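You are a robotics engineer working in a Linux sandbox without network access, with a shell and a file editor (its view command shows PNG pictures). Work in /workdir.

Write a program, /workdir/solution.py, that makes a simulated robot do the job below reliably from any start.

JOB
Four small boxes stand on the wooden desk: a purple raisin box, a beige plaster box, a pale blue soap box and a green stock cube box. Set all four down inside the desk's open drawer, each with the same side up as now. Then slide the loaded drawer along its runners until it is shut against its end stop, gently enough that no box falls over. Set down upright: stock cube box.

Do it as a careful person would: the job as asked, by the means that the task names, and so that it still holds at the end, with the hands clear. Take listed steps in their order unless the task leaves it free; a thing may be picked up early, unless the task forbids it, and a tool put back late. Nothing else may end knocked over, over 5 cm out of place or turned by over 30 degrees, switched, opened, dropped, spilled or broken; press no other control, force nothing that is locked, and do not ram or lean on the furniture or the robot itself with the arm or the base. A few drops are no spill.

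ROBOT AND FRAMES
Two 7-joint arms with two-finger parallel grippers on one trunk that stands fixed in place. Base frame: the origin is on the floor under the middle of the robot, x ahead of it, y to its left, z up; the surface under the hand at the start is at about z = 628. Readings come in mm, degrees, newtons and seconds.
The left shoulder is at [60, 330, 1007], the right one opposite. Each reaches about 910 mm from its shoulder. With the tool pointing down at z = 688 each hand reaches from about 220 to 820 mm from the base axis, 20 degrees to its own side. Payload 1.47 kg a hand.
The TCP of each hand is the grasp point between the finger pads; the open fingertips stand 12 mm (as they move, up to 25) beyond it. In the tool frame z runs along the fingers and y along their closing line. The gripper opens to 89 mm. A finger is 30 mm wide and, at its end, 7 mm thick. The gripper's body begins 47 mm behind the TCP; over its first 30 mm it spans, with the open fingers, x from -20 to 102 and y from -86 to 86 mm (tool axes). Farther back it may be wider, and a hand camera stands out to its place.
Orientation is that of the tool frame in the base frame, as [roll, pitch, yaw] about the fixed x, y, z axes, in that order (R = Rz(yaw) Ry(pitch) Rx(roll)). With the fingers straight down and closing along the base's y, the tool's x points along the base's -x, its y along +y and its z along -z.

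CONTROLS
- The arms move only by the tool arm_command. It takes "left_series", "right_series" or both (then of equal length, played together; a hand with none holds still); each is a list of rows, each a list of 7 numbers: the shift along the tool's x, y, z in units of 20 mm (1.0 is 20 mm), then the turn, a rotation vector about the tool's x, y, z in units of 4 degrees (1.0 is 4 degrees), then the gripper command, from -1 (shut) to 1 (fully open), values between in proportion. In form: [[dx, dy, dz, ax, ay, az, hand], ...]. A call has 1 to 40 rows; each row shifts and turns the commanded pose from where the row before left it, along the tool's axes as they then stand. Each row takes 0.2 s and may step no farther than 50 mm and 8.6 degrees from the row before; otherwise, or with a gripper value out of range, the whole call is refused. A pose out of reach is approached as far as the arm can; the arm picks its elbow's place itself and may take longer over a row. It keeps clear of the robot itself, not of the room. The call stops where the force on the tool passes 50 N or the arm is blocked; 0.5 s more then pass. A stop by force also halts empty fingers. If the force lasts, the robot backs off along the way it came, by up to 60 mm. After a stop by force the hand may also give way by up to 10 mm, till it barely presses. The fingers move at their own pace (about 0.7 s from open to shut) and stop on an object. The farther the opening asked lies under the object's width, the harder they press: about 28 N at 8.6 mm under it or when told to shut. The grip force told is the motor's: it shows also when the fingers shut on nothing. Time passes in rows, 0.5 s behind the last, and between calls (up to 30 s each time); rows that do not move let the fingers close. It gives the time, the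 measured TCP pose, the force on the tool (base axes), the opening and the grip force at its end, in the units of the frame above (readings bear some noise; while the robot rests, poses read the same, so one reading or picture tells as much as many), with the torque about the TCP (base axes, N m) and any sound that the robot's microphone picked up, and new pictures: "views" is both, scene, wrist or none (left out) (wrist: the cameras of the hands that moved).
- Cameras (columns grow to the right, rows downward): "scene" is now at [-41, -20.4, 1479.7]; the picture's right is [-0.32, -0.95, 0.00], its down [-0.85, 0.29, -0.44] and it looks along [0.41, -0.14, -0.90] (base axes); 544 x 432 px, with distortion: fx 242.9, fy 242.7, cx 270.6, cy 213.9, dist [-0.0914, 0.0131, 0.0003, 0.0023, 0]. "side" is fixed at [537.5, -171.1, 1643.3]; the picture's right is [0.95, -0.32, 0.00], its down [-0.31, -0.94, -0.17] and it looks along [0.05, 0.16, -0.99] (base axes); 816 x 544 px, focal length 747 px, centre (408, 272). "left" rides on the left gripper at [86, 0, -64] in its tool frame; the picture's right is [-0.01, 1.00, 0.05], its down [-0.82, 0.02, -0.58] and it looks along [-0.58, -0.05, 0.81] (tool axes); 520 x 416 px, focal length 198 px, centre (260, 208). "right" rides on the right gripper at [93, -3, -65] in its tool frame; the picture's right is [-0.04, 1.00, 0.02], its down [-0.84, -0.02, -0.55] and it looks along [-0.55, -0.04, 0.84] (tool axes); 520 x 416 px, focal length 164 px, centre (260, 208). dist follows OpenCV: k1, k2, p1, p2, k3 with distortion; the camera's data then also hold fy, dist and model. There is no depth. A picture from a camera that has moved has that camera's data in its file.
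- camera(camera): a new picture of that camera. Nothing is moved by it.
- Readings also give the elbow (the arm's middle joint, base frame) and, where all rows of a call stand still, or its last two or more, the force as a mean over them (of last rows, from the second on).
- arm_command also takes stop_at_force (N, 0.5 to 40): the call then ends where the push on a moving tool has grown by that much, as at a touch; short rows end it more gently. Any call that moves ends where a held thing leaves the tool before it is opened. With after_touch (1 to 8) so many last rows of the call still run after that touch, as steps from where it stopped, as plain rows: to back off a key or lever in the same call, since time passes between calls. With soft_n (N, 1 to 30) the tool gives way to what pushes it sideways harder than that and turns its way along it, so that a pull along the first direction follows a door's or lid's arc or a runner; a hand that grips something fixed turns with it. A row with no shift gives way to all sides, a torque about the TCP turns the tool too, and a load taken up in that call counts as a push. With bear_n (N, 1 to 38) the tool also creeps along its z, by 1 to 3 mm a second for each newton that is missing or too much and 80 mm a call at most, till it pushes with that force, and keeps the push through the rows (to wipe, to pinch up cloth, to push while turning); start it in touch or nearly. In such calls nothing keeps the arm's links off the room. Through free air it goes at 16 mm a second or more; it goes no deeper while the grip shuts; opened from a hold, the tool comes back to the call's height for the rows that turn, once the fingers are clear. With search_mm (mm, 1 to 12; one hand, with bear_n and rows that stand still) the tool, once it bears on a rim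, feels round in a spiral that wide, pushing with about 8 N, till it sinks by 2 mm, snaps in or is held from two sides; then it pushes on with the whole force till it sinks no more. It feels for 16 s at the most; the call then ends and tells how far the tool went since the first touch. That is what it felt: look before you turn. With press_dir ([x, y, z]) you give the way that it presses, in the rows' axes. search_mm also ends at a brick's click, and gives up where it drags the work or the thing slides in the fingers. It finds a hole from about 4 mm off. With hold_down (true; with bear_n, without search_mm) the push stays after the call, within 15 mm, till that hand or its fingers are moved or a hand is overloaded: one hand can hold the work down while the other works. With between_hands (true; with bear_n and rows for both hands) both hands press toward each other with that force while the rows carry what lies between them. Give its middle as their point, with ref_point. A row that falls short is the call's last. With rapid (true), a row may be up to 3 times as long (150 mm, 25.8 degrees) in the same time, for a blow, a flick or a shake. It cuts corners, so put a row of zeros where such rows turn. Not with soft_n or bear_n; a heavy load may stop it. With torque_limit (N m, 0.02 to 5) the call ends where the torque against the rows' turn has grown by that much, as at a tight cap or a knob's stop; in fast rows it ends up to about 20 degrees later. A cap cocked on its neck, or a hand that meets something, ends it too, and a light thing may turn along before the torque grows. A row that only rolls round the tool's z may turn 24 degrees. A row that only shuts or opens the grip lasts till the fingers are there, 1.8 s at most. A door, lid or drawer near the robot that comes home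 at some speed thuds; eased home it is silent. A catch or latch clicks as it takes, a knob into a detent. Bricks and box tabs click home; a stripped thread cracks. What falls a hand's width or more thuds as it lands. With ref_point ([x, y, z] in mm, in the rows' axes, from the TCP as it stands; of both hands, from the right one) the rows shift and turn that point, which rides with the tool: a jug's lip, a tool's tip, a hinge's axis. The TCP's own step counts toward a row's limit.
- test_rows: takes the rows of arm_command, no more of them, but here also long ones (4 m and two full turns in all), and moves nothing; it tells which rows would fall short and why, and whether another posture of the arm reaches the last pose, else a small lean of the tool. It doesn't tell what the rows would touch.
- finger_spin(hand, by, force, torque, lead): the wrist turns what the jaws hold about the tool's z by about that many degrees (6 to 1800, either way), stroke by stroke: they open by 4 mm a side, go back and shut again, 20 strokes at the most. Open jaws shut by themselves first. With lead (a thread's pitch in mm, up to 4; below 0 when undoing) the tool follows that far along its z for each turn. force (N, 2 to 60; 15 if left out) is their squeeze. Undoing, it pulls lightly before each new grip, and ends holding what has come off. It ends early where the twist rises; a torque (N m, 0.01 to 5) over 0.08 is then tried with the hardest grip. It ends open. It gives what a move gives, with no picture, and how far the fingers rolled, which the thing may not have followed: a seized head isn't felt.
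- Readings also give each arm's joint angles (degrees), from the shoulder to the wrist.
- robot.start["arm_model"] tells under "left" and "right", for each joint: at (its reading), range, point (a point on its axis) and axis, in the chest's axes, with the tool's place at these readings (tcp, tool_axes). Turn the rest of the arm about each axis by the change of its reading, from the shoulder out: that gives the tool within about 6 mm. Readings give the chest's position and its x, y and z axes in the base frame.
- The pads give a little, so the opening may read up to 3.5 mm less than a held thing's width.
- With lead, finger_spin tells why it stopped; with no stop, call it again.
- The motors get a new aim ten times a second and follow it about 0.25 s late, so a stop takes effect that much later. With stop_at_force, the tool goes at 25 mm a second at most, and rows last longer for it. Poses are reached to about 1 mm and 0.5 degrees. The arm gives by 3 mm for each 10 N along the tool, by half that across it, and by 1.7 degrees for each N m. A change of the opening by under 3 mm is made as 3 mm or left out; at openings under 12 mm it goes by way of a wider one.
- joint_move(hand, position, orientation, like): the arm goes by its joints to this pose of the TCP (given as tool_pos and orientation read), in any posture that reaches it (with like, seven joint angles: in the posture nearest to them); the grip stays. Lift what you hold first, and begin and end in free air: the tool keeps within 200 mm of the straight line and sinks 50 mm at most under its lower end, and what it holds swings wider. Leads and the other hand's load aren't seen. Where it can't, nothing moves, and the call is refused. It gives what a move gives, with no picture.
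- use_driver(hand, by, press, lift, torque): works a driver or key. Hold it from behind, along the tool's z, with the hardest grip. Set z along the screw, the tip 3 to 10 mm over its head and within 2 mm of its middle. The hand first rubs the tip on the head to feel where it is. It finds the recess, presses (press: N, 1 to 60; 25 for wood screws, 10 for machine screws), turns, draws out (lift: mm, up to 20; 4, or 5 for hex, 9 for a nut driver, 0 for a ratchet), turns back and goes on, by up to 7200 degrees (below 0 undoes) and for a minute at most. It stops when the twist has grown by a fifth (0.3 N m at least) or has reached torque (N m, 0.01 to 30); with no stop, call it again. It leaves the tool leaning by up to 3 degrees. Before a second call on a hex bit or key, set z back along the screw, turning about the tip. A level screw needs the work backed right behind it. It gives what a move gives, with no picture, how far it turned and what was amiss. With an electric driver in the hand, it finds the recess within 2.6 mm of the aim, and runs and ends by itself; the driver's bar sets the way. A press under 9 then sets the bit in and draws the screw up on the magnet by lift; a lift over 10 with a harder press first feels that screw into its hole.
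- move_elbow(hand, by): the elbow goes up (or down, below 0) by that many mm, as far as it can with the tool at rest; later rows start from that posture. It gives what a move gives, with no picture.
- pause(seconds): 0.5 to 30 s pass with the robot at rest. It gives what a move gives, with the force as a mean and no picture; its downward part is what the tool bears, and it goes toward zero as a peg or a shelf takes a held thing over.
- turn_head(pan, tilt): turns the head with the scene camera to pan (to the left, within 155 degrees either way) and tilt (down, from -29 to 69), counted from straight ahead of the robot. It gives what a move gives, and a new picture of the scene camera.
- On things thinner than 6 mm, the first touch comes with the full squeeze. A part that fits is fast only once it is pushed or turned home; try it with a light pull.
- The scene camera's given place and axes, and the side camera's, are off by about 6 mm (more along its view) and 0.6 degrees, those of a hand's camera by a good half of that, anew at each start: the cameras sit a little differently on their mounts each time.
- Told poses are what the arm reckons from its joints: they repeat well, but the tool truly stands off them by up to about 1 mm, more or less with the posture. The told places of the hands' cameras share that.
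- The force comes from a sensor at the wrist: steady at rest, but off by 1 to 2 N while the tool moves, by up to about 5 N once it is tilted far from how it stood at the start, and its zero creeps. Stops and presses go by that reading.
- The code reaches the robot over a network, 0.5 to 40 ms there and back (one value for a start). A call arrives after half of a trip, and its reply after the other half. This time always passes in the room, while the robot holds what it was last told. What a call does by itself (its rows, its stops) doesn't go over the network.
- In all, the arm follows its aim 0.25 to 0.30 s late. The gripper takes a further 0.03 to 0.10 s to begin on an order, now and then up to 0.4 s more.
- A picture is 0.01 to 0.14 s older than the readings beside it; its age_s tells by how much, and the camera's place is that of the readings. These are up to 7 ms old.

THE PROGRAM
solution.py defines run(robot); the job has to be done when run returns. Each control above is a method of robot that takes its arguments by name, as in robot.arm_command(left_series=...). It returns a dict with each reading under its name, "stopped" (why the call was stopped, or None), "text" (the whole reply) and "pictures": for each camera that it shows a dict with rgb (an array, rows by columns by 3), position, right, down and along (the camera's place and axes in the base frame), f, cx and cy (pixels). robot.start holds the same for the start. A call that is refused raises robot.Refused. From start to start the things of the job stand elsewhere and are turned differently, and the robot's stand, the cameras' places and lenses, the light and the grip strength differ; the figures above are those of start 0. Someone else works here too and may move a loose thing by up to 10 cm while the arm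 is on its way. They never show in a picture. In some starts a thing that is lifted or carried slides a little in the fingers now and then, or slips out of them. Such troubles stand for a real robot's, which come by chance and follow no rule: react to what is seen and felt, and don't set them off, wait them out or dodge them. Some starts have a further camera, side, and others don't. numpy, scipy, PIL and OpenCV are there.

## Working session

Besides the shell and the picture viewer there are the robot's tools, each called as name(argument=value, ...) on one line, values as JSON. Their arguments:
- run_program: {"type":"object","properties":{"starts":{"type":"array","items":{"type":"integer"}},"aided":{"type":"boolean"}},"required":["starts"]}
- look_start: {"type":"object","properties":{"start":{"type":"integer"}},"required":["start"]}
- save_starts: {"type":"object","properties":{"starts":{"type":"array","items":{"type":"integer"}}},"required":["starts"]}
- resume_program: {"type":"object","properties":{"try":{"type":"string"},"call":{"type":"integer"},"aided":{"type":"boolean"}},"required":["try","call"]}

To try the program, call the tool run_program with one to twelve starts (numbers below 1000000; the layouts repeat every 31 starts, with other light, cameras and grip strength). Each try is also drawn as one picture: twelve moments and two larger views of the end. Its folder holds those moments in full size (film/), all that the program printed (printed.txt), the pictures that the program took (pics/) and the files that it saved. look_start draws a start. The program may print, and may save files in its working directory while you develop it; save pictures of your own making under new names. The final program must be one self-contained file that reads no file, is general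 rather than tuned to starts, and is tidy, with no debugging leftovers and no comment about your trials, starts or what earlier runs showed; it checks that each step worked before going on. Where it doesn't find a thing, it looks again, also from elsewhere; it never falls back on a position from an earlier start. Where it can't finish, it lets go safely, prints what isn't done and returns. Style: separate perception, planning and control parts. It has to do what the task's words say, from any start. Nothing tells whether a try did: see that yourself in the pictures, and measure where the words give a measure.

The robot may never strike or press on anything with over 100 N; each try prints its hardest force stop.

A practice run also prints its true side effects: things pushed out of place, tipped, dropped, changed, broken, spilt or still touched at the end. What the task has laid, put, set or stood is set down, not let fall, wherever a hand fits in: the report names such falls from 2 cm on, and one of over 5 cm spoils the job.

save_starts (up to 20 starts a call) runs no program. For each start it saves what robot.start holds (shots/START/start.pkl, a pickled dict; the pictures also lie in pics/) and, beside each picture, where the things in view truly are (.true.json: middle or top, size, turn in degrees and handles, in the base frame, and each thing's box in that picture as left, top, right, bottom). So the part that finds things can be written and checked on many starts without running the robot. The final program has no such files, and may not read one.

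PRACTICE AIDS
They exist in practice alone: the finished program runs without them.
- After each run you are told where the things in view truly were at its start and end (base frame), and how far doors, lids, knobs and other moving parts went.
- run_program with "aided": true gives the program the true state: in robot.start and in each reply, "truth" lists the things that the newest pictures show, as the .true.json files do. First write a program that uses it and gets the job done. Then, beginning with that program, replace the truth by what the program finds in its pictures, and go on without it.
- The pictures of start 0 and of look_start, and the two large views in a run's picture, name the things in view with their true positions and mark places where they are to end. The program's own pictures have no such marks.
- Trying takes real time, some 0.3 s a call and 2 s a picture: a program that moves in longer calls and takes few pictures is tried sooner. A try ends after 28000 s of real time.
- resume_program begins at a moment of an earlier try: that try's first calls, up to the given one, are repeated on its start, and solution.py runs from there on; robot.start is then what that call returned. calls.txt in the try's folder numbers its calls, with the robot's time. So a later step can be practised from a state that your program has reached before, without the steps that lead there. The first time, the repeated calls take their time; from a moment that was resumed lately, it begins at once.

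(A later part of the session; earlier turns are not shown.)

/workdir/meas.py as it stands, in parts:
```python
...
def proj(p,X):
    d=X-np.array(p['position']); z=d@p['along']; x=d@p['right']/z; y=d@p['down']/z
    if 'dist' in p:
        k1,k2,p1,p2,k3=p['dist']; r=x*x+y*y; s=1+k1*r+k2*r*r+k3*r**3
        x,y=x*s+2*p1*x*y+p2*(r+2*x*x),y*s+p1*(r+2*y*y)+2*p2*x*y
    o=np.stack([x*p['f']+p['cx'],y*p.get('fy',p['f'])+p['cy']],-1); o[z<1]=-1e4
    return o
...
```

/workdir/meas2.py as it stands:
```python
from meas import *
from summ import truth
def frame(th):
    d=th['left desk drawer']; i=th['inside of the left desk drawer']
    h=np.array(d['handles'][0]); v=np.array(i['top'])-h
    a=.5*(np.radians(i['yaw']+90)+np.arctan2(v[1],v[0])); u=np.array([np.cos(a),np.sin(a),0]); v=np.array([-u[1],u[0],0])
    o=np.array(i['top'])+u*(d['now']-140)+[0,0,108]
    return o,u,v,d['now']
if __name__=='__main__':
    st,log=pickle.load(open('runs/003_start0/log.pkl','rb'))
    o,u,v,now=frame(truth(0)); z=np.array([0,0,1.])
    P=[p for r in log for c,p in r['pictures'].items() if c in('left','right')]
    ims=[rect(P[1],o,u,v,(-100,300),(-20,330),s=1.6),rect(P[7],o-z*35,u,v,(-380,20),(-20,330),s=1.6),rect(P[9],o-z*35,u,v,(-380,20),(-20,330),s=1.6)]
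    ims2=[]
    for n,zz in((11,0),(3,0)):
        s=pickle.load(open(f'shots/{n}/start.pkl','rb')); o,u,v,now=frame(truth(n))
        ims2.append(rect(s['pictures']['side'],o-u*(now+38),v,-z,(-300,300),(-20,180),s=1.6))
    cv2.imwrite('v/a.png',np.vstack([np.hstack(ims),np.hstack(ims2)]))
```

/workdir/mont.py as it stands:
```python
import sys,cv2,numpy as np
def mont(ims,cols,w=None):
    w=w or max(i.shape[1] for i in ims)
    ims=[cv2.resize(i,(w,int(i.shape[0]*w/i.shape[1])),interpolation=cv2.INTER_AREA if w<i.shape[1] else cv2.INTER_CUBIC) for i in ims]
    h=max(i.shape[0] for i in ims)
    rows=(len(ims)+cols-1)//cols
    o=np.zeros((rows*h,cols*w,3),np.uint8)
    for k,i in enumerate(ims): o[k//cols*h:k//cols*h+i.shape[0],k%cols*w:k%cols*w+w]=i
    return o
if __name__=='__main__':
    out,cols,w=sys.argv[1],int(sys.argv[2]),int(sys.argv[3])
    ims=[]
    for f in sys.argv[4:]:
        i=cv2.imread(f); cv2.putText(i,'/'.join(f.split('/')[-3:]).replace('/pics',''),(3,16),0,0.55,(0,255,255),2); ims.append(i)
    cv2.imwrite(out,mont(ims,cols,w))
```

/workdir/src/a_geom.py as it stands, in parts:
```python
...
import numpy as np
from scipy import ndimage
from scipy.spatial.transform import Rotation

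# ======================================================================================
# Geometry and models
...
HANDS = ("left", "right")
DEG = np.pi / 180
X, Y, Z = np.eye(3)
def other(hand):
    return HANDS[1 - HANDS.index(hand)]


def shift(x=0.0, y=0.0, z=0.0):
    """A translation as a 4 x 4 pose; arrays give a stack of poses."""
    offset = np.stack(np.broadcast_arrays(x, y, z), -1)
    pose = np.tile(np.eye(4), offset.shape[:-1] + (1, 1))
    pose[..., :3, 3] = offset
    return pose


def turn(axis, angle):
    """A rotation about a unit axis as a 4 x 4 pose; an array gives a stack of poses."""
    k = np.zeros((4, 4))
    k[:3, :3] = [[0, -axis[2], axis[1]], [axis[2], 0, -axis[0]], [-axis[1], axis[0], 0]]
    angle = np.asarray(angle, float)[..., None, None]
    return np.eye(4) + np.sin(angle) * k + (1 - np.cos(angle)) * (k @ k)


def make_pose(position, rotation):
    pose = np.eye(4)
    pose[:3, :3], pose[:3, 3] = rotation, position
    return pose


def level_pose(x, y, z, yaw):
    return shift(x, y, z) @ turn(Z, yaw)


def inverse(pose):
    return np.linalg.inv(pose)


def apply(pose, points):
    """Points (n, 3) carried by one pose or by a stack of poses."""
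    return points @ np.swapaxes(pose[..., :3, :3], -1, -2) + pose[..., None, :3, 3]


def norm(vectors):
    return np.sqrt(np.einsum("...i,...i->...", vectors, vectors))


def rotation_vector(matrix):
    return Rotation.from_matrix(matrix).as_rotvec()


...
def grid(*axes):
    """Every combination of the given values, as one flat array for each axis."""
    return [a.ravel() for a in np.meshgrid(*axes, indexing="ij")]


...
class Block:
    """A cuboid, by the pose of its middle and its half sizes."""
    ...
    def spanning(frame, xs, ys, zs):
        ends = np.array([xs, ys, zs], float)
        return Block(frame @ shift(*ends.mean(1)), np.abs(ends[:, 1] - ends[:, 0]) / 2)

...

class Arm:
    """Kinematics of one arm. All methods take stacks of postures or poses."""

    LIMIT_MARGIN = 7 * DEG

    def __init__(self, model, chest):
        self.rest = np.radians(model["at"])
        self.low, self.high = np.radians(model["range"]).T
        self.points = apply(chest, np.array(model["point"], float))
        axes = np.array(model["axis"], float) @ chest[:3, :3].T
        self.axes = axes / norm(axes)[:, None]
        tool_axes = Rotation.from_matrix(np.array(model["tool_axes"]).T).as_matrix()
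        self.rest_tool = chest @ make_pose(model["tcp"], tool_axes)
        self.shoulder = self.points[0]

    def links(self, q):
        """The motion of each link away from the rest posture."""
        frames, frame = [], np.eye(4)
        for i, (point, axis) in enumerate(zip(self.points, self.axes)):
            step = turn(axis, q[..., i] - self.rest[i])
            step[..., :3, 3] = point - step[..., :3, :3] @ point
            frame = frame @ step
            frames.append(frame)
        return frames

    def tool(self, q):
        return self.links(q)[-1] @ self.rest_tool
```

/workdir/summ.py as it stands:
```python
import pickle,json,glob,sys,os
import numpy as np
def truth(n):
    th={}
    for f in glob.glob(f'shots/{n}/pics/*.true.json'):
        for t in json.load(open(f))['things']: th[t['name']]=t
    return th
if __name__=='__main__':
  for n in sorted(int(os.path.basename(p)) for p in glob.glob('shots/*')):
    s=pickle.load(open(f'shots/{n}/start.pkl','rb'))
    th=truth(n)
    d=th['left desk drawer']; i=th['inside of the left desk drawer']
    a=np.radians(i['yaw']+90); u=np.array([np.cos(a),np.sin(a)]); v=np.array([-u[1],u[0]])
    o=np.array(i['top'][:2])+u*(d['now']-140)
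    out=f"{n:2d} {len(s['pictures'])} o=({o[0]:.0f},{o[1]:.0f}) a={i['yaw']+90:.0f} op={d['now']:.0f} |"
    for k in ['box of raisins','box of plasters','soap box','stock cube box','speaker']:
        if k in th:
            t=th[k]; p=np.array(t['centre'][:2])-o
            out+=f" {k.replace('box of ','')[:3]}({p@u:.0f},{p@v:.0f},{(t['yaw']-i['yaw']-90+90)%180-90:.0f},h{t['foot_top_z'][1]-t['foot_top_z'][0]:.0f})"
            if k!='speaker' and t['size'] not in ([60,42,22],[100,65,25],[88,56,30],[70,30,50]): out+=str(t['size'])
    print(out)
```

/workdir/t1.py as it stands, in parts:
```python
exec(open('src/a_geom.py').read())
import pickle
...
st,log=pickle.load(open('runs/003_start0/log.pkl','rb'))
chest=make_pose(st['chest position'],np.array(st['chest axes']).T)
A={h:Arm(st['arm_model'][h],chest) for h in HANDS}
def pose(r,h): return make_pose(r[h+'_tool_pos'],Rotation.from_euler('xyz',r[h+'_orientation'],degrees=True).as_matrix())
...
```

```bash
cd /workdir; cat > t2.py <<'E'
exec(open('src/a_geom.py').read())
import pickle
from meas import proj
zr={0:(-300,80),1:(-80,250),2:(150,380),3:(220,520),4:(420,700),5:(570,760)}
cnt={};ok={};G={}
for k,(z0,z1) in zr.items():
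    G[k]=np.stack(np.meshgrid(np.arange(-160,161,5.),np.arange(-160,161,5.),np.arange(z0,z1,5.),indexing='ij'),-1)
    cnt[k]=0;ok[k]=0
for n in range(40):
    st=pickle.load(open(f'shots/{n}/start.pkl','rb'))
    chest=make_pose(st['chest position'],np.array(st['chest axes']).T)
    for c in('scene','side'):
        p=st['pictures'][c]; hsv=cv2.cvtColor(p['rgb'],cv2.COLOR_RGB2HSV); m=(hsv[...,1]<75)&(hsv[...,2]>85); H,W=m.shape
        for h in HANDS:
            a=Arm(st['arm_model'][h],chest); F0=a.links(np.zeros(7))
            for k in zr:
                uv=proj(p,apply(inverse(F0[k]),(G[k]+a.shoulder).reshape(-1,3))).astype(int)
                v=(uv[:,0]>=0)&(uv[:,0]<W)&(uv[:,1]>=0)&(uv[:,1]<H)
                cnt[k]=cnt[k]+v; ok[k]=ok[k]+(v&m[uv[:,1].clip(0,H-1),uv[:,0].clip(0,W-1)])
S=1
out=np.zeros((2,6,1080,325),np.float32)
vox={}
for k,(z0,z1) in zr.items():
    f=(ok[k]/(cnt[k]+.3)).reshape(G[k].shape[:3]); vox[k]=G[k][f>.96]
    for j in(0,1):
        im=cv2.resize(np.clip((f.max(1-j).T-.85)/.15,0,1).astype(np.float32)**2,None,fx=5,fy=5,interpolation=0)
        out[j,k,z0+300:z0+300+im.shape[0]]=im
pickle.dump(vox,open('vox.pkl','wb'))
ims=[]
for j in(0,1):
    im=(np.stack([out[j,0::3].max(0),out[j,1::3].max(0),out[j,2::3].max(0)],-1)*255).astype(np.uint8)
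    for x in range(-150,151,50): cv2.line(im,(x+162,0),(x+162,1080),(90,90,90)); cv2.putText(im,str(x),(x+150,10),0,.35,(255,255,255))
    for z in range(-300,760,50): cv2.line(im,(0,z+302),(400,z+302),(90,90,90)); cv2.putText(im,str(z),(0,z+302),0,.35,(255,255,255))
    ims.append(im)
cv2.imwrite('v/a.png',np.hstack(ims))
E
python3 t2.py
cat > t3.py <<'E'
from meas2 import *
import itertools
from mont import mont
BL={'door':((110,200),(850,1700),(-740,1300)),'chair':((-520,-60),(-900,-400),(-300,270)),'mon':((480,560),(-520,40),(80,430)),'sto':((0,272),(-390,-175),(0,162)),'desk':((-60,640),(-900,283),(-27,0))}
RB={'board':((-130,150),(-450,450),(700,740))}
ims=[]
for n,c in((8,'side'),(3,'side'),(9,'side'),(11,'side'),(25,'side'),(13,'side'),(12,'scene'),(22,'scene'),(1,'scene')):
    s=pickle.load(open(f'shots/{n}/start.pkl','rb')); p=s['pictures'][c]; o,u,v,now=frame(truth(n))
    im=(255*(p['rgb'][...,::-1]/255.)**.65).astype(np.uint8).copy()
    for D,M,O in((BL,np.array([u,v,[0,0,1]]),o),(RB,np.eye(3),0)):
      for k,b in D.items():
        C=np.array(list(itertools.product(*b)),float)
        for i,j in itertools.combinations(range(8),2):
            if (i^j) in(1,2,4):
                for q in proj(p,np.linspace(C[i],C[j],60)@M+O):
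                    if abs(q).max()<2000: cv2.circle(im,tuple(q.astype(int)),1,(0,255,0),-1)
    ims.append(im)
cv2.imwrite('v/b.png',mont(ims,3,600))
E
python3 t3.py
```

```text
(no output)
```

View /workdir/v/a.png

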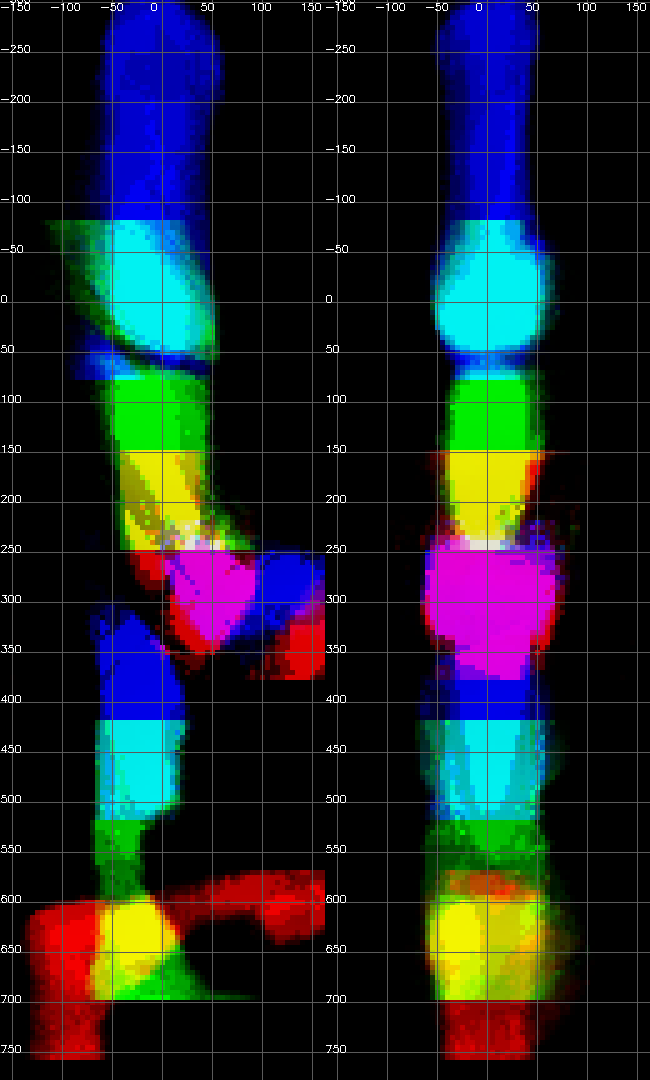

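View /workdir/v/b.png

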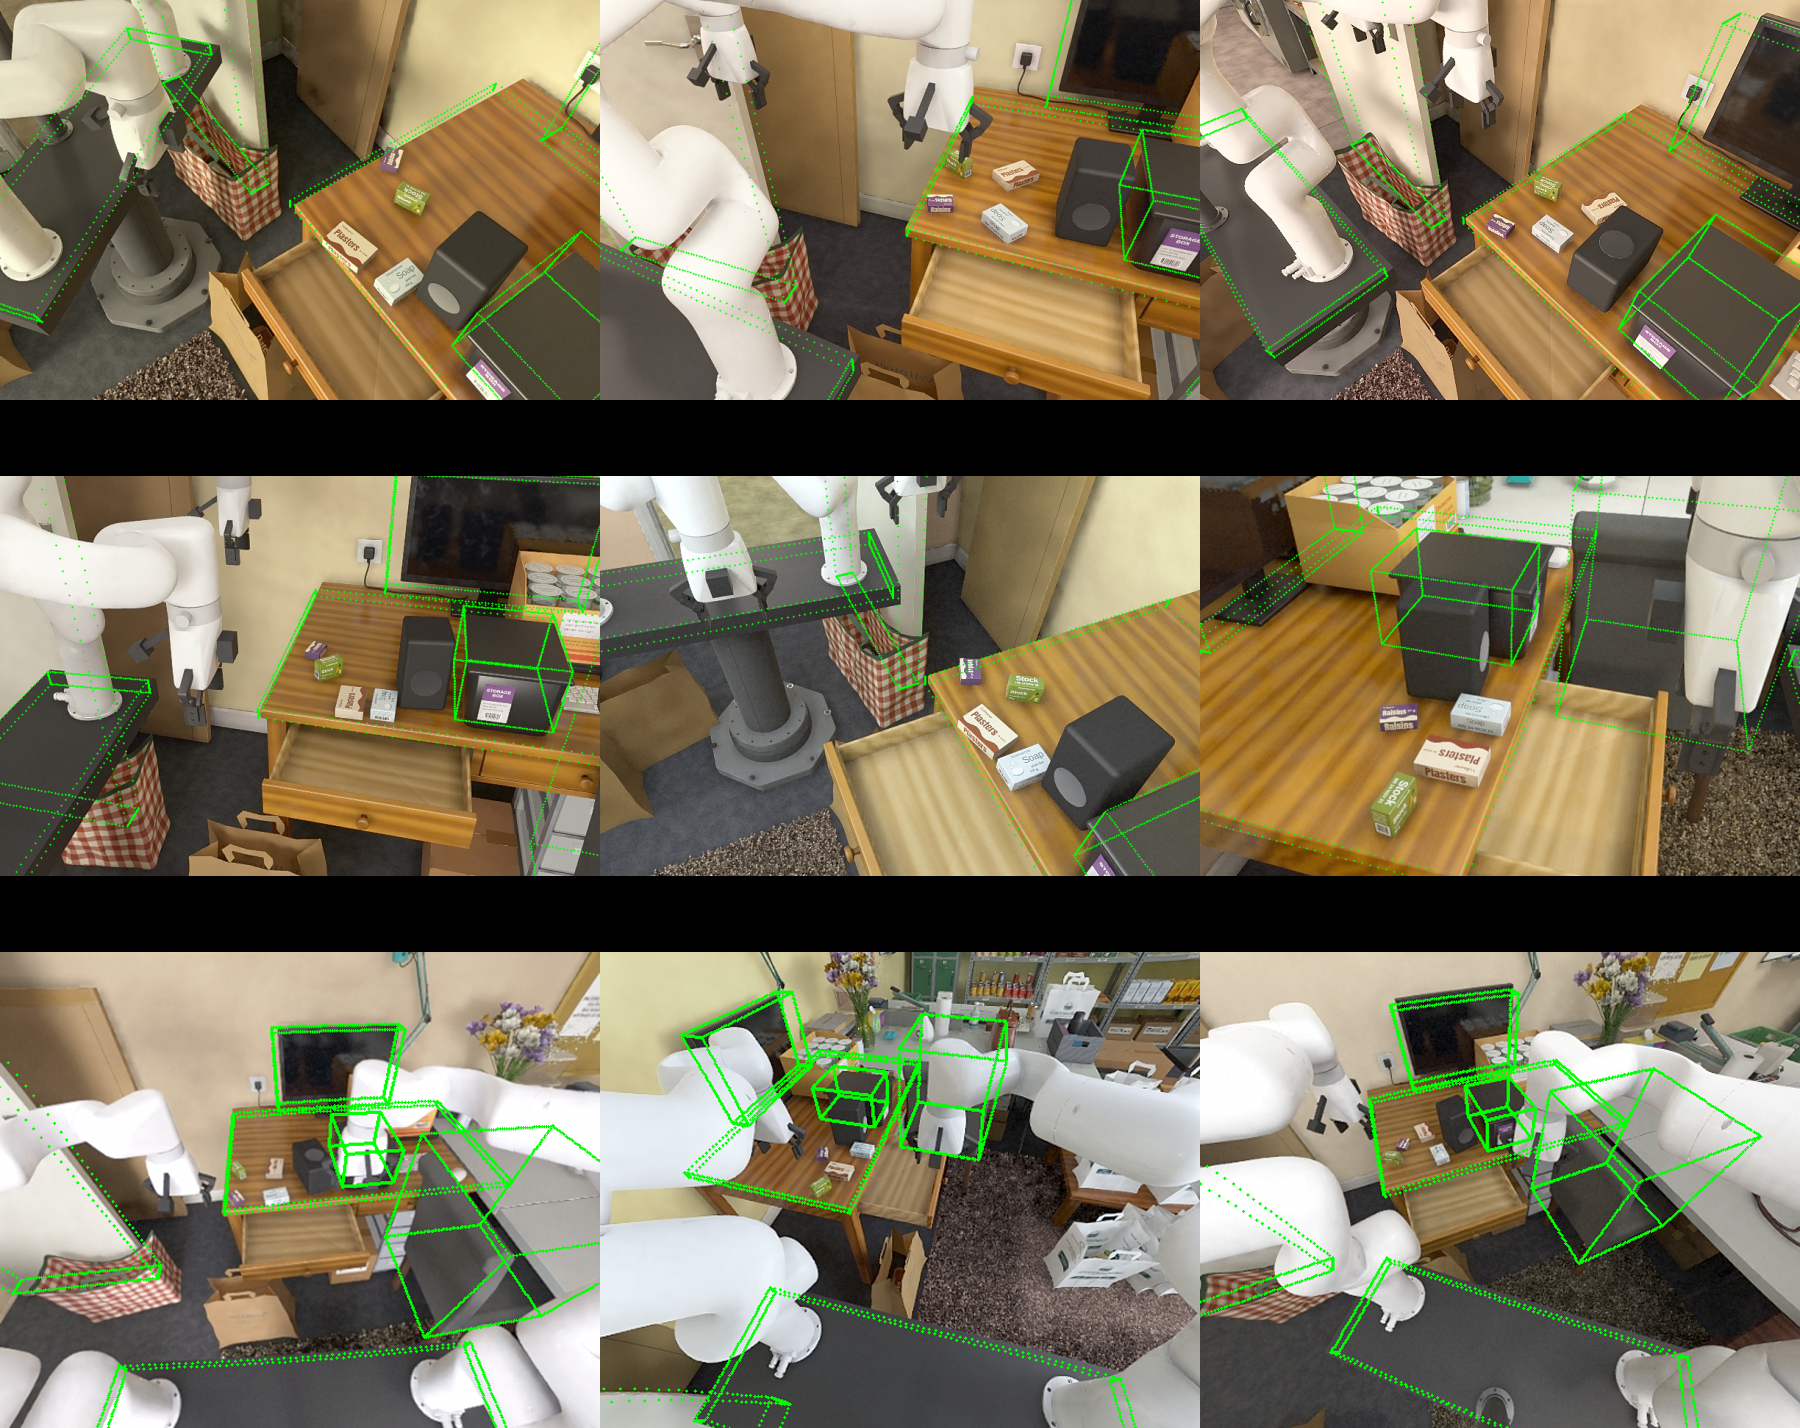

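```bash
cd /workdir; cat > t4.py <<'E'
from meas2 import *
np.set_printoptions(precision=0,suppress=True)
def ray(n,c,x,y,desk=True):
    s=pickle.load(open(f'shots/{n}/start.pkl','rb')); p=s['pictures'][c]; o,u,v,now=frame(truth(n)); k=p['rgb'].shape[1]/600
    K=np.array([[p['f'],0,p['cx']],[0,p.get('fy',p['f']),p['cy']],[0,0,1]])
    a,b=cv2.undistortPoints(np.array([[[x*k,y*k]]]),K,p.get('dist'))[0,0]
    d=a*p['right']+b*p['down']+p['along']; M=np.array([u,v,[0,0,1]])
    return (M@(p['position']-o),M@d/np.linalg.norm(d)) if desk else (p['position'],d/np.linalg.norm(d))
def tri(R,dim=3):
    A=0;b=0
    for o,d in R:
        o=o[:dim];d=d[:dim]/np.linalg.norm(d[:dim]);P=np.eye(dim)-np.outer(d,d);A=A+P;b=b+P@o
    x=np.linalg.solve(A,b)
    return x,np.array([np.linalg.norm((x-o[:dim])-((x-o[:dim])@d[:dim])*d[:dim]/(d[:dim]@d[:dim])) for o,d in R])
print('door front',tri([ray(8,'side',258,150),ray(9,'side',255,160),ray(25,'side',317,150),ray(3,'side',170,230)],2))
print('door back',tri([ray(8,'side',270,148),ray(9,'side',264,158),ray(25,'side',326,150),ray(3,'side',183,228)],2))
print('chair',tri([ray(22,'scene',303,105),ray(13,'side',374,41),ray(12,'scene',432,203)]))
print('chair2',tri([ray(22,'scene',400,103),ray(12,'scene',540,265)]))
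print('board R',tri([ray(9,'side',190,272,0),ray(8,'side',42,312,0),ray(3,'side',258,358,0)]))
print('board L',tri([ray(25,'side',298,113,0),ray(8,'side',222,42,0),ray(11,'side',157,205,0)]))
E
python3 t4.py
```

```text
door front (array([244., 919.]), array([36., 80., 23., 22.]))
door back (array([269., 877.]), array([28., 78., 29., 22.]))
chair (array([ -61., -465.,  196.]), array([12.,  6., 13.]))
chair2 (array([-477., -479.,  290.]), array([33., 33.]))
board R (array([ 159., -449.,  725.]), array([ 8., 12.,  6.]))
board L (array([181., 455., 747.]), array([ 5., 10., 10.]))
```

```bash
cd /workdir; python3 - <<'E'
s=open('src/a_geom.py').read()
s=s[:s.index('class Arm:')].rstrip()+'\n'
s=s.replace("from scipy import ndimage\n","from scipy import ndimage\nfrom scipy.sparse.csgraph import dijkstra\nfrom scipy.spatial.distance import cdist\n")
open('src/a_geom.py','w').write(s)
E
cat > src/b_models.py <<'E'


# ---- The things of the job ----

BOX_SIZES = {"raisin box": (60, 42, 22), "plaster box": (100, 65, 25),
             "soap box": (88, 56, 30), "stock cube box": (70, 30, 50)}


@dataclass
class Box(Block):
    """A box at rest, its z axis vertical. `up` is the side that has to end on top."""
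    name: str = ""
    up: np.ndarray = field(default_factory=Z.copy)

    @property
    def right_way_up(self):
        return self.up[2] > 0.5


def outline_balls(half):
    """Points over the surface of a cuboid, as balls without a radius."""
    shares = np.array(grid(*[np.linspace(-1, 1, int(h // 12) + 2) for h in half])).T
    shares = shares[(np.abs(shares) == 1).sum(1) >= 2]
    return np.c_[shares * half, np.zeros(len(shares))]


@dataclass
class Desk:
    """The desk and its drawer. The measures are first guesses, which the pictures refine."""
    frame: np.ndarray
    opening: float
    left_end: float = 283.0
    slab: float = 27.0
    front_half: float = 217.0
    front_top: float = -33.0
    floor: float = -108.0

    DEPTH = 700.0
    RECESS = 22.0       # of the shut drawer's face behind the desk's edge
    FRONT_THICK = 18.0
    FRONT_HIGH = 88.0
    WALL = 12.0

    @property
    def face(self):
        return self.RECESS - self.opening

    @property
    def inside(self):
        """The x and y ranges of the drawer's floor that lie open to above."""
        half = self.front_half - 2 * self.WALL
        return (self.face + self.FRONT_THICK + self.WALL, 0.0), (-half, half)

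    def block(self, xs, ys, zs):
        return Block.spanning(self.frame, xs, ys, zs)

    def to_base(self, points):
        return np.asarray(points, float) @ self.frame[:3, :3].T + self.frame[:3, 3]

    def local(self, points):
        return (points - self.frame[:3, 3]) @ self.frame[:3, :3]

    def top(self):
        return self.block((0, self.DEPTH), (-900, self.left_end), (-self.slab, 0))

    def front(self):
        return self.block((self.face, self.face + self.FRONT_THICK),
                          (-self.front_half, self.front_half),
                          (self.front_top - self.FRONT_HIGH, self.front_top))

    def walls(self):
        (near, _), (_, half) = self.inside
        heights = (self.floor - 8, self.front_top - 10)
        sides = [self.block((near - self.WALL, 60), (s * half, s * (half + self.WALL)), heights)
                 for s in (-1, 1)]
        return sides + [self.block((near - self.WALL, near), (-half, half), heights)]

    def knob(self):
        middle = self.front_top - self.FRONT_HIGH / 2
        return self.block((self.face - 33, self.face), (-14, 14), (middle - 14, middle + 14))

    def supports(self):
        """The desk's top and the drawer's floor."""
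        (near, _), ys = self.inside
        return [self.top(), self.block((near, 60), ys, (self.floor - 15, self.floor))]

    def fittings(self):
        """The drawer's front and walls, and the frame under the top."""
        apron = self.block((self.RECESS, self.DEPTH), (-900, self.left_end), (-700, -self.slab))
        return [self.front(), self.knob(), *self.walls(), apron]

    def keep_out(self):
        """Room that the job does not need, and where other furniture stands."""
        return [self.block((-500, 60), (-1500, -390), (-700, 290)),     # the seat at the desk
                self.block((50, 700), (-1500, -180), (0, 220)),         # the far end of the top
                self.block((510, 700), (-1500, 60), (0, 500)),          # the back of the top
                self.block((680, 900), (-1500, 2000), (-700, 1500)),    # the wall
                self.block((130, 700), (830, 2000), (-700, 1500))]      # the doorway

    def holds(self, box):
        """Whether the box stands on the drawer's floor."""
        x, y, z = self.local(box.pose[:3, 3])
        (near, _), (_, half) = self.inside
        return x > near and abs(y) < half and abs(z - box.half[2] - self.floor) < 12


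@dataclass
class Clutter:
    """Tall things on the desk: a map of the distance from their footprints."""
    frame: np.ndarray   # of the map's first cell
    cell: float
    spacing: np.ndarray

    HEIGHT = 205.0

    def distance(self, points):
        local = (points - self.frame[:3, 3]) @ self.frame[:3, :3]
        index = np.moveaxis(local[..., :2], -1, 0) / self.cell
        last = np.reshape(self.spacing.shape, (2,) + (1,) * (index.ndim - 1)) - 1
        on_map = np.clip(index, 0, last)
        aside = ndimage.map_coordinates(self.spacing, on_map, order=1)
        off_map = np.hypot(*(index - on_map)) * self.cell
        aside = np.where(off_map > 0, np.hypot(np.maximum(aside, 0), off_map), aside)
        above = np.maximum(local[..., 2] - self.HEIGHT, -local[..., 2])
        return np.where(above > 0, np.hypot(np.maximum(aside, 0), above), aside)


# ---- The robot ----

FULL_GAP = 88.8
DOWN = turn(Y, np.pi)


def knuckle_angle(gap):
    return np.arcsin((gap / 2 - 9) / 55)


def fingertip(gap):
    """How far the fingertips stand beyond the TCP; the linkage swings them out as it shuts."""
    return 55 * np.cos(knuckle_angle(gap)) - 30


def pad_balls(gap):
    """The finger pads as rows of x, y, z and radius in the tool frame."""
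    x, y, back = grid((-12.8, -4.3, 4.3, 12.8), (-1, 1), (3.2, 12, 22, 34))
    return np.c_[x, y * (gap / 2 + 3.2), fingertip(gap) - back, np.full(x.size, 3.2)]


def linkage_balls(gap):
    """What carries the pads."""
    tip, side, swing = fingertip(gap), gap / 2, knuckle_angle(gap) + 22 * DEG
    half = [(x, side + 8.5, tip - back, 4) for x in (-5, 5) for back in (14, 24, 34)]
    half += [(x, side + 11, tip - 46, 7) for x in (-9, 0, 9)]
    half += [(0, side + 18.5, tip - 53.5, 9), (0, side + 26, tip - 61, 9)]
    half += [(0, 35 + r * np.sin(swing), r * np.cos(swing) - 91, 11) for r in (30, 49)]
    return np.array(half + [(x, -y, z, r) for x, y, z, r in half])


def housing_balls(lens):
    """The gripper's body and what is mounted on it, given the camera's pose on the tool."""
    balls = [(x, y, -57, 13) for x in (-13, 13) for y in (-39, -13, 13, 39)]
    balls += [(x, y, -80, 21) for x in (-9, 9) for y in (-32, 0, 32)]
    balls += [(x, y, -106, 26) for x in (-8, 8) for y in (-26, 0, 26)]
    balls += [(x, y, -132, 31) for x in (-7, 7) for y in (-18, 18)]
    balls += [(-46, y, z, 14) for y in (-7, 7) for z in (-91, -111)]
    balls += [(0, 0, -163, 41), (0, -44, -165, 14)]
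    camera = lens[:3, 3] - 15 * lens[:3, 2]
    balls += [(*(camera + s * ([35, 0, -124] - camera)), 10) for s in (0.4, 0.6, 0.8)]
    return np.array(balls + [(*camera, 25)])


def carried(pose, balls):
    """Centres and radii of balls that ride on a pose or on a stack of poses."""
    return apply(pose, balls[:, :3]), balls[:, 3]


class Arm:
    """Kinematics and shape of one arm. The methods take stacks of postures or poses."""

    # Link number, centre (from the shoulder, with all joints at zero) and radius.
    SHAPE = [(1, 0, 0, 0, 68), (1, 0, 0, 80, 58), (1, 0, 0, 150, 56), (2, 0, 0, 220, 56),
             (2, 52, -22, 293, 56), (2, 52, 22, 293, 56), (3, -22, 0, 345, 56),
             (3, -25, 0, 410, 56), (4, -25, 0, 470, 58), (4, -25, 0, 530, 58),
             (4, -25, 0, 585, 60), (4, -25, -22, 636, 50), (4, -25, 22, 636, 50),
             (5, -101, 0, 628, 47), (5, -101, 0, 672, 45), (5, -70, 0, 660, 45)]
    LEVER = 300.0   # the shift that weighs as much as a turn of one radian

    def __init__(self, model, chest, lens):
        self.rest = np.radians(model["at"])
        low, high = np.radians(model["range"]).T
        self.low, self.high = low + 8 * DEG, high - 8 * DEG
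        self.low[[3, 5]] = 34 * DEG, -45 * DEG      # neither stretched out nor folded up
        self.high[[3, 5]] = 165 * DEG, 150 * DEG
        self.points = apply(chest, np.array(model["point"], float))
        axes = np.array(model["axis"], float) @ chest[:3, :3].T
        self.axes = axes / norm(axes)[:, None]
        tool_axes = Rotation.from_matrix(np.array(model["tool_axes"]).T).as_matrix()
        self.rest_tool = chest @ make_pose(model["tcp"], tool_axes)
        self.shoulder = self.points[0]
        self.sense = np.sign(self.axes[0, 2])
        self.lens = lens
        self.housing = housing_balls(lens)
        zero = self.links(np.zeros(7))
        self.shape = [(link, apply(inverse(zero[link]), (self.shoulder + centre)[None]))
                      for link, *centre, _ in self.SHAPE]
        self.radii = np.array([ball[-1] for ball in self.SHAPE], float)

    def links(self, q):
        """The motion of each link away from the rest posture."""
        frames, frame = [], np.eye(4)
        for i, (point, axis) in enumerate(zip(self.points, self.axes)):
            step = turn(axis, q[..., i] - self.rest[i])
            step[..., :3, 3] = point - step[..., :3, :3] @ point
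            frame = frame @ step
            frames.append(frame)
        return frames

    def tool(self, q):
        return self.links(q)[-1] @ self.rest_tool

    def hand_balls(self, gap):
        return np.vstack([pad_balls(gap), linkage_balls(gap), self.housing])

    def link_balls(self, q):
        frames = self.links(q)
        return np.concatenate([apply(frames[i], at) for i, at in self.shape], -2), self.radii

    def coarse_balls(self, q):
        """The whole arm in one posture, for the other arm to keep away from."""
        hand = np.array([(0, 0, -130, 65), (0, -40, -40, 62), (0, 40, -40, 62), (85, 0, -82, 40)])
        return np.vstack([np.column_stack(self.link_balls(q)),
                          np.column_stack(carried(self.tool(q), hand))])

    def _correction(self, q, goals, free):
        """One damped least-squares step toward the goals, and the distance left."""
        frames = np.stack(self.links(q), 1)
        tool = frames[:, -1] @ self.rest_tool
        axes = np.einsum("njab,jb->nja", frames[..., :3, :3], self.axes)
        points = np.einsum("njab,jb->nja", frames[..., :3, :3], self.points) + frames[..., :3, 3]
        sweep = np.cross(axes, tool[:, None, :3, 3] - points) / self.LEVER
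        columns = np.concatenate([sweep, axes], -1) * free[..., None]
        error = np.c_[(goals[:, :3, 3] - tool[:, :3, 3]) / self.LEVER,
                      rotation_vector(goals[:, :3, :3] @ tool[:, :3, :3].transpose(0, 2, 1))]
        square = columns.transpose(0, 2, 1) @ columns + 3e-4 * np.eye(6)
        step = (columns @ np.linalg.solve(square, error[..., None]))[..., 0]
        step *= np.minimum(1, 0.45 / (np.abs(step).max(1, keepdims=True) + 1e-9))
        return step, norm(error) * self.LEVER

    def solve(self, goals, seeds=None, slack=0.0, rounds=16):
        """Postures for the goals, from the seeds or else with the elbow up, and which reach."""
        q = self.elbow_up(goals) if seeds is None else np.broadcast_to(seeds, (len(goals), 7))
        q, free = q.copy(), np.ones((len(goals), 7))
        low, high = self.low - slack, self.high + slack
        busy = np.arange(len(goals))
        for _ in range(rounds):
            step, left = self._correction(q[busy], goals[busy], free[busy])
            busy, step = busy[left > 0.2], step[left > 0.2]
            if not len(busy):
                break
            wanted = q[busy] + step
            q[busy] = np.clip(wanted, low, high)
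            free[busy] = np.where(q[busy] == wanted, 1.0, 0.02)
        return q, ~np.isin(np.arange(len(goals)), busy)

    def follow(self, q, ways):
        """The postures along straight moves, given as (step, move, 4, 4), and which get through."""
        postures, through = [], np.ones(len(q), bool)
        for goals in ways:
            q, reached = self.solve(goals, q, slack=4 * DEG, rounds=6)
            through &= reached & (np.minimum(q - self.low, self.high - q).min(1) > -3.9 * DEG)
            postures.append(q)
        return np.array(postures), through

    def elbow_up(self, goals):
        """Rough postures for the goals, with the arm in a vertical plane."""
        wrist = goals[:, :3, 3] - 247 * goals[:, :3, 2] - self.shoulder
        bearing = np.arctan2(wrist[:, 1], wrist[:, 0])
        outward = goals[:, 0, 2] * np.cos(bearing) + goals[:, 1, 2] * np.sin(bearing)
        q = np.tile(np.radians([0.0, 15, 0, 105, 0, 60, 0]), (len(goals), 1))
        q[:, 0] = self.sense * bearing
        q[:, 5] -= np.arctan2(outward, -goals[:, 2, 2])
        rest = self.tool(q)[:, :3, :3].transpose(0, 2, 1) @ goals[:, :3, :3]
        roll = np.arctan2(rest[:, 1, 0] - rest[:, 0, 1], rest[:, 0, 0] + rest[:, 1, 1])
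        q[:, 6] = self.sense * roll
        return np.clip(q, self.low, self.high)

    def strain(self, q):
        """A cost for postures that are near a limit, stretched, or have the elbow swung out."""
        frames = self.links(q)
        elbow = apply(frames[2], self.points[3:4])[..., 0, :] - self.shoulder
        wrist = apply(frames[3], self.points[4:5])[..., 0, :] - self.shoulder
        across = np.cross(elbow, wrist)
        swung = np.abs(across[..., 2]) / norm(across)
        room = np.minimum(q - self.low, self.high - q)
        return (np.maximum(1 - room / (15 * DEG), 0) ** 2).sum(-1) * 1.5 + 4 * swung ** 2
E
cat > src/d_plan.py <<'E'


# ======================================================================================
# Planning
# ======================================================================================

FAR = 60.0          # clearances are not told apart beyond this
TRAVEL_ROOM = 14.0  # the clearance kept on the way from one place to the next
LINK_ROOM = 10.0    # what the arm's links keep on top of the hand's clearance


@dataclass
class Obstacles:
    blocks: list
    clutter: Clutter = None
    balls: np.ndarray = None

    def plus(self, blocks):
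        return replace(self, blocks=self.blocks + list(blocks))

    def clearance(self, centres, radii):
        """The least distance from any obstacle, for each set of balls in a stack."""
        least = np.full(centres.shape[:-2], FAR)
        if not least.size:
            return least
        middles = centres.mean(-2)
        spans = (norm(centres - middles[..., None, :]) + radii).max(-1)
        for solid in self.blocks + ([self.clutter] if self.clutter else []):
            near = solid.distance(middles) - spans < least
            if near.any():
                gaps = (solid.distance(centres[near]) - radii).min(-1)
                least[near] = np.minimum(least[near], gaps)
        if self.balls is not None:
            near = self._from_balls(middles) - spans < least
            if near.any():
                gaps = (self._from_balls(centres[near]) - radii).min(-1)
                least[near] = np.minimum(least[near], gaps)
        return least

    def _from_balls(self, points):
        gaps = cdist(points.reshape(-1, 3), self.balls[:, :3]) - self.balls[:, 3]
        return gaps.min(1).reshape(points.shape[:-1])


@dataclass
class Reach:
    """A pose that the tool sinks to from straight above, and the posture it comes from."""
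    tool: np.ndarray
    above: np.ndarray
    standoff: np.ndarray
    posture: np.ndarray     # at the standoff
    cost: float


@dataclass
class Grasp:
    hand: str
    box: Box
    reach: Reach
    hold: np.ndarray        # the pose of the gripped box in the tool frame
    width: float
    gap: float              # the opening on the way down
    room: float


@dataclass
class Place:
    box: Box
    reach: Reach


@dataclass
class Stroke:
    """A push of the shut fingers on the drawer's face."""
    hand: str
    touch: np.ndarray       # the tool at the face, in the desk frame, with the drawer shut
    until: float            # the opening at which the stroke ends
    posture: np.ndarray     # a little before the face
    cost: float

    LEAD = 25.0

    def tool(self, desk, opening):
        return desk.frame @ shift(-opening) @ self.touch


def squeeze_cost(room, ample):
    return 13 * np.maximum(1 - room / ample, 0) ** 2


def release_gap(width):
    return min(width + 12, FULL_GAP)


def side_grips(box, quarter):
    """Ways to pinch one pair of a box's sides: tool poses, holds and costs.

    The tool tilts about its closing line. A little lean or skew, which the box follows as the
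    fingers shut, adds reach where nothing else does.
    """
    length, width, height = 2 * box.half[[quarter % 2, 1 - quarter % 2, 2]]
    deep = max(4.0, height - 32)
    tilt, lean, skew, along, lowest = grid(
        np.radians([0, 7, 14, 21, 28, 36, 45, 54, -7, -14, -21, -28, -36, -45, -54]),
        np.radians([0, -8, 8]), np.radians([0, -11, 11]),
        np.linspace(-1, 1, 7) * max(length / 2 - 13, 3), (deep, max(deep + 4, height - 12)))
    x, y, back = grid(np.linspace(-16, 16, 9), (-1, 1), np.linspace(0, 38, 11))
    pads = np.c_[x, y * width / 2, fingertip(width - 2) - back]

    def seated(rotations):
        points = apply(rotations, pads)
        rise = lowest - points[..., 2].min(1)
        touching = points[..., 2] + rise[:, None] < height
        middles = apply(rotations, pads * (1, 0, 1))
        centre = (middles * touching[..., None]).sum(1) / touching.sum(1)[:, None]
        place = shift(along - centre[:, 0], -centre[:, 1], rise - height / 2)
        return turn(Z, quarter * np.pi / 2) @ place @ rotations

    square = turn(Y, tilt) @ DOWN
    tools = box.pose @ seated(turn(Z, skew) @ turn(X, lean) @ square)
    cost = ((tilt / (30 * DEG)) ** 2 + (along / 25) ** 2 + 4.0 * (lean != 0) + 4.0 * (skew != 0)
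            + 2.5 * (lowest > deep) + 0.8 * (width > length) + 1.0 * (height > 1.3 * length))
    spread = 32 * np.abs(np.tan(skew)) + height * np.abs(np.tan(lean))
    return tools, inverse(seated(square)), cost, width, width + spread


def righting(box, hold):
    """The turn that brings a held box's wanted side up or a quarter nearer, or None.

    The fingers can only roll the box about their closing line.
    """
    if box.right_way_up:
        return np.eye(4)
    closing, pointing = hold[1, :3], hold[2, :3]
    if abs(closing @ box.up) > 0.5:
        return None
    rolls = [np.round(turn(np.round(closing), s * np.pi / 2)) for s in (-1, 1)]
    roll = min(rolls, key=lambda r: r[2, :3] @ pointing)
    helps = roll[2, :3] @ box.up > box.up[2] + 0.5
    return roll if helps and roll[2, :3] @ pointing < -0.55 else None


class Planner:
    """Chooses postures, paths, grasps, places and pushes for what a Scene knows."""

    def __init__(self, arms, scene):
        self.arms, self.scene = arms, scene
        self.idle = {}      # the posture of each arm while the other one works
        self.random = np.random.default_rng(0)
        trunk = shift(*(arms["left"].shoulder + arms["right"].shoulder) / 2)
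        self.trunk = [Block.spanning(trunk, (-200, 118), (-460, 460), (-320, -262)),
                      Block.spanning(trunk, (-150, 30), (-90, 90), (-1000, -300)),
                      Block.spanning(trunk, (-200, -70), (-60, 60), (-300, 560))]
        self.mounts = [Block.spanning(shift(*arm.shoulder), (-70, 70), (-70, 70), (-270, 70))
                       for arm in arms.values()]

    # ---- Clearance ----

    def obstacles(self, hand, boxes):
        """All that is in a hand's way, but for the surfaces that the boxes stand on."""
        desk, clutter = self.scene.desk, self.scene.clutter
        blocks = self.trunk + desk.fittings() + desk.keep_out() + list(boxes)
        if clutter is None:
            blocks += [desk.block((0, 700), (-900, 30), (0, 230)),
                       desk.block((-380, 700), (-300, 350), (-200, 110))]
        balls = self.arms[other(hand)].coarse_balls(self.idle[other(hand)]) + (0, 0, 0, 15)
        return Obstacles(blocks, clutter, balls)

    def everything(self, hand, without=None):
        boxes = [box for name, box in self.scene.boxes.items() if name != without]
        return self.obstacles(hand, boxes).plus(self.scene.desk.supports())

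    def link_room(self, hand, q, obstacles):
        return obstacles.clearance(*self.arms[hand].link_balls(q)) - LINK_ROOM

    def room(self, hand, q, balls, obstacles):
        tools = self.arms[hand].tool(q)
        return np.minimum(obstacles.plus(self.mounts).clearance(*carried(tools, balls)),
                          self.link_room(hand, q, obstacles))

    # ---- Paths ----

    def path(self, hand, start, goal, balls, obstacles):
        """Postures that lead from start to goal by straight moves of the joints, or None."""
        for scatter in (0, 60, 200):
            nodes = np.vstack([start, goal, self._waypoints(hand, start, goal, scatter)])
            room = self.room(hand, nodes, balls, obstacles)
            keep = (room > TRAVEL_ROOM) | (np.arange(len(nodes)) < 2)
            route = self._search(hand, nodes[keep], room[keep], balls, obstacles)
            if route is not None:
                return route
        return None

    def _waypoints(self, hand, start, goal, scatter):
        arm = self.arms[hand]
        ends = np.array([start, goal, np.r_[start[:6], goal[6]], np.r_[goal[:6], start[6]],
                         (start + goal) / 2])
        which, rise = grid(range(len(ends)), (0, 35, 80, 140, 220))
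        raised, reached = arm.solve(shift(z=rise) @ arm.tool(ends)[which], ends[which])
        raised = raised[reached & ((rise > 0) | (which > 1))]
        around = np.vstack([ends, raised])
        around = around[self.random.integers(len(around), size=scatter)]
        around += self.random.normal(size=around.shape) * np.radians([25, 18, 12, 18, 15, 20, 40])
        return np.vstack([raised, np.clip(around, arm.low, arm.high)])

    def _search(self, hand, nodes, room, balls, obstacles):
        """The shortest way from node 0 to node 1; a leg is checked only when a way needs it."""
        levers = np.array([600, 600, 400, 450, 280, 280, 120])
        lengths = cdist(nodes * levers, nodes * levers)
        costs, checked = lengths + 60, set()
        for _ in range(250):
            total, before = dijkstra(costs, indices=1, return_predecessors=True)
            if not np.isfinite(total[0]):
                return None
            route = [0]
            while route[-1] != 1:
                route.append(before[route[-1]])
            for a, b in zip(route, route[1:]):
                if (a, b) in checked:
                    continue
                leg = np.linspace(nodes[a], nodes[b], int(lengths[a, b] / 12) + 3)
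                gone = np.linspace(0, lengths[a, b], len(leg))
                needed = np.minimum(room[a] + 0.05 * gone, room[b] + 0.05 * gone[::-1]) - 1.5
                needed = np.minimum(needed, TRAVEL_ROOM)
                if (self.room(hand, leg, balls, obstacles) < needed).any():
                    costs[a, b] = costs[b, a] = 0
                    break
                checked.add((a, b))
            else:
                return [q for a, b in zip(route, route[1:])
                        for q in self._split(hand, nodes[a], nodes[b])]
        return None

    def _split(self, hand, a, b):
        """Cuts a leg until the tool stays near the straight line on each piece."""
        way = self.arms[hand].tool(np.linspace(a, b, 9))[:, :3, 3]
        if norm(way - np.linspace(way[0], way[-1], 9)).max() < 35:
            return [b]
        return self._split(hand, a, (a + b) / 2) + self._split(hand, (a + b) / 2, b)

    def rest_postures(self, hand, now):
        """Folded postures out of the other arm's way, the best first."""
        arm = self.arms[hand]
        outward = np.sign(arm.shoulder[1])
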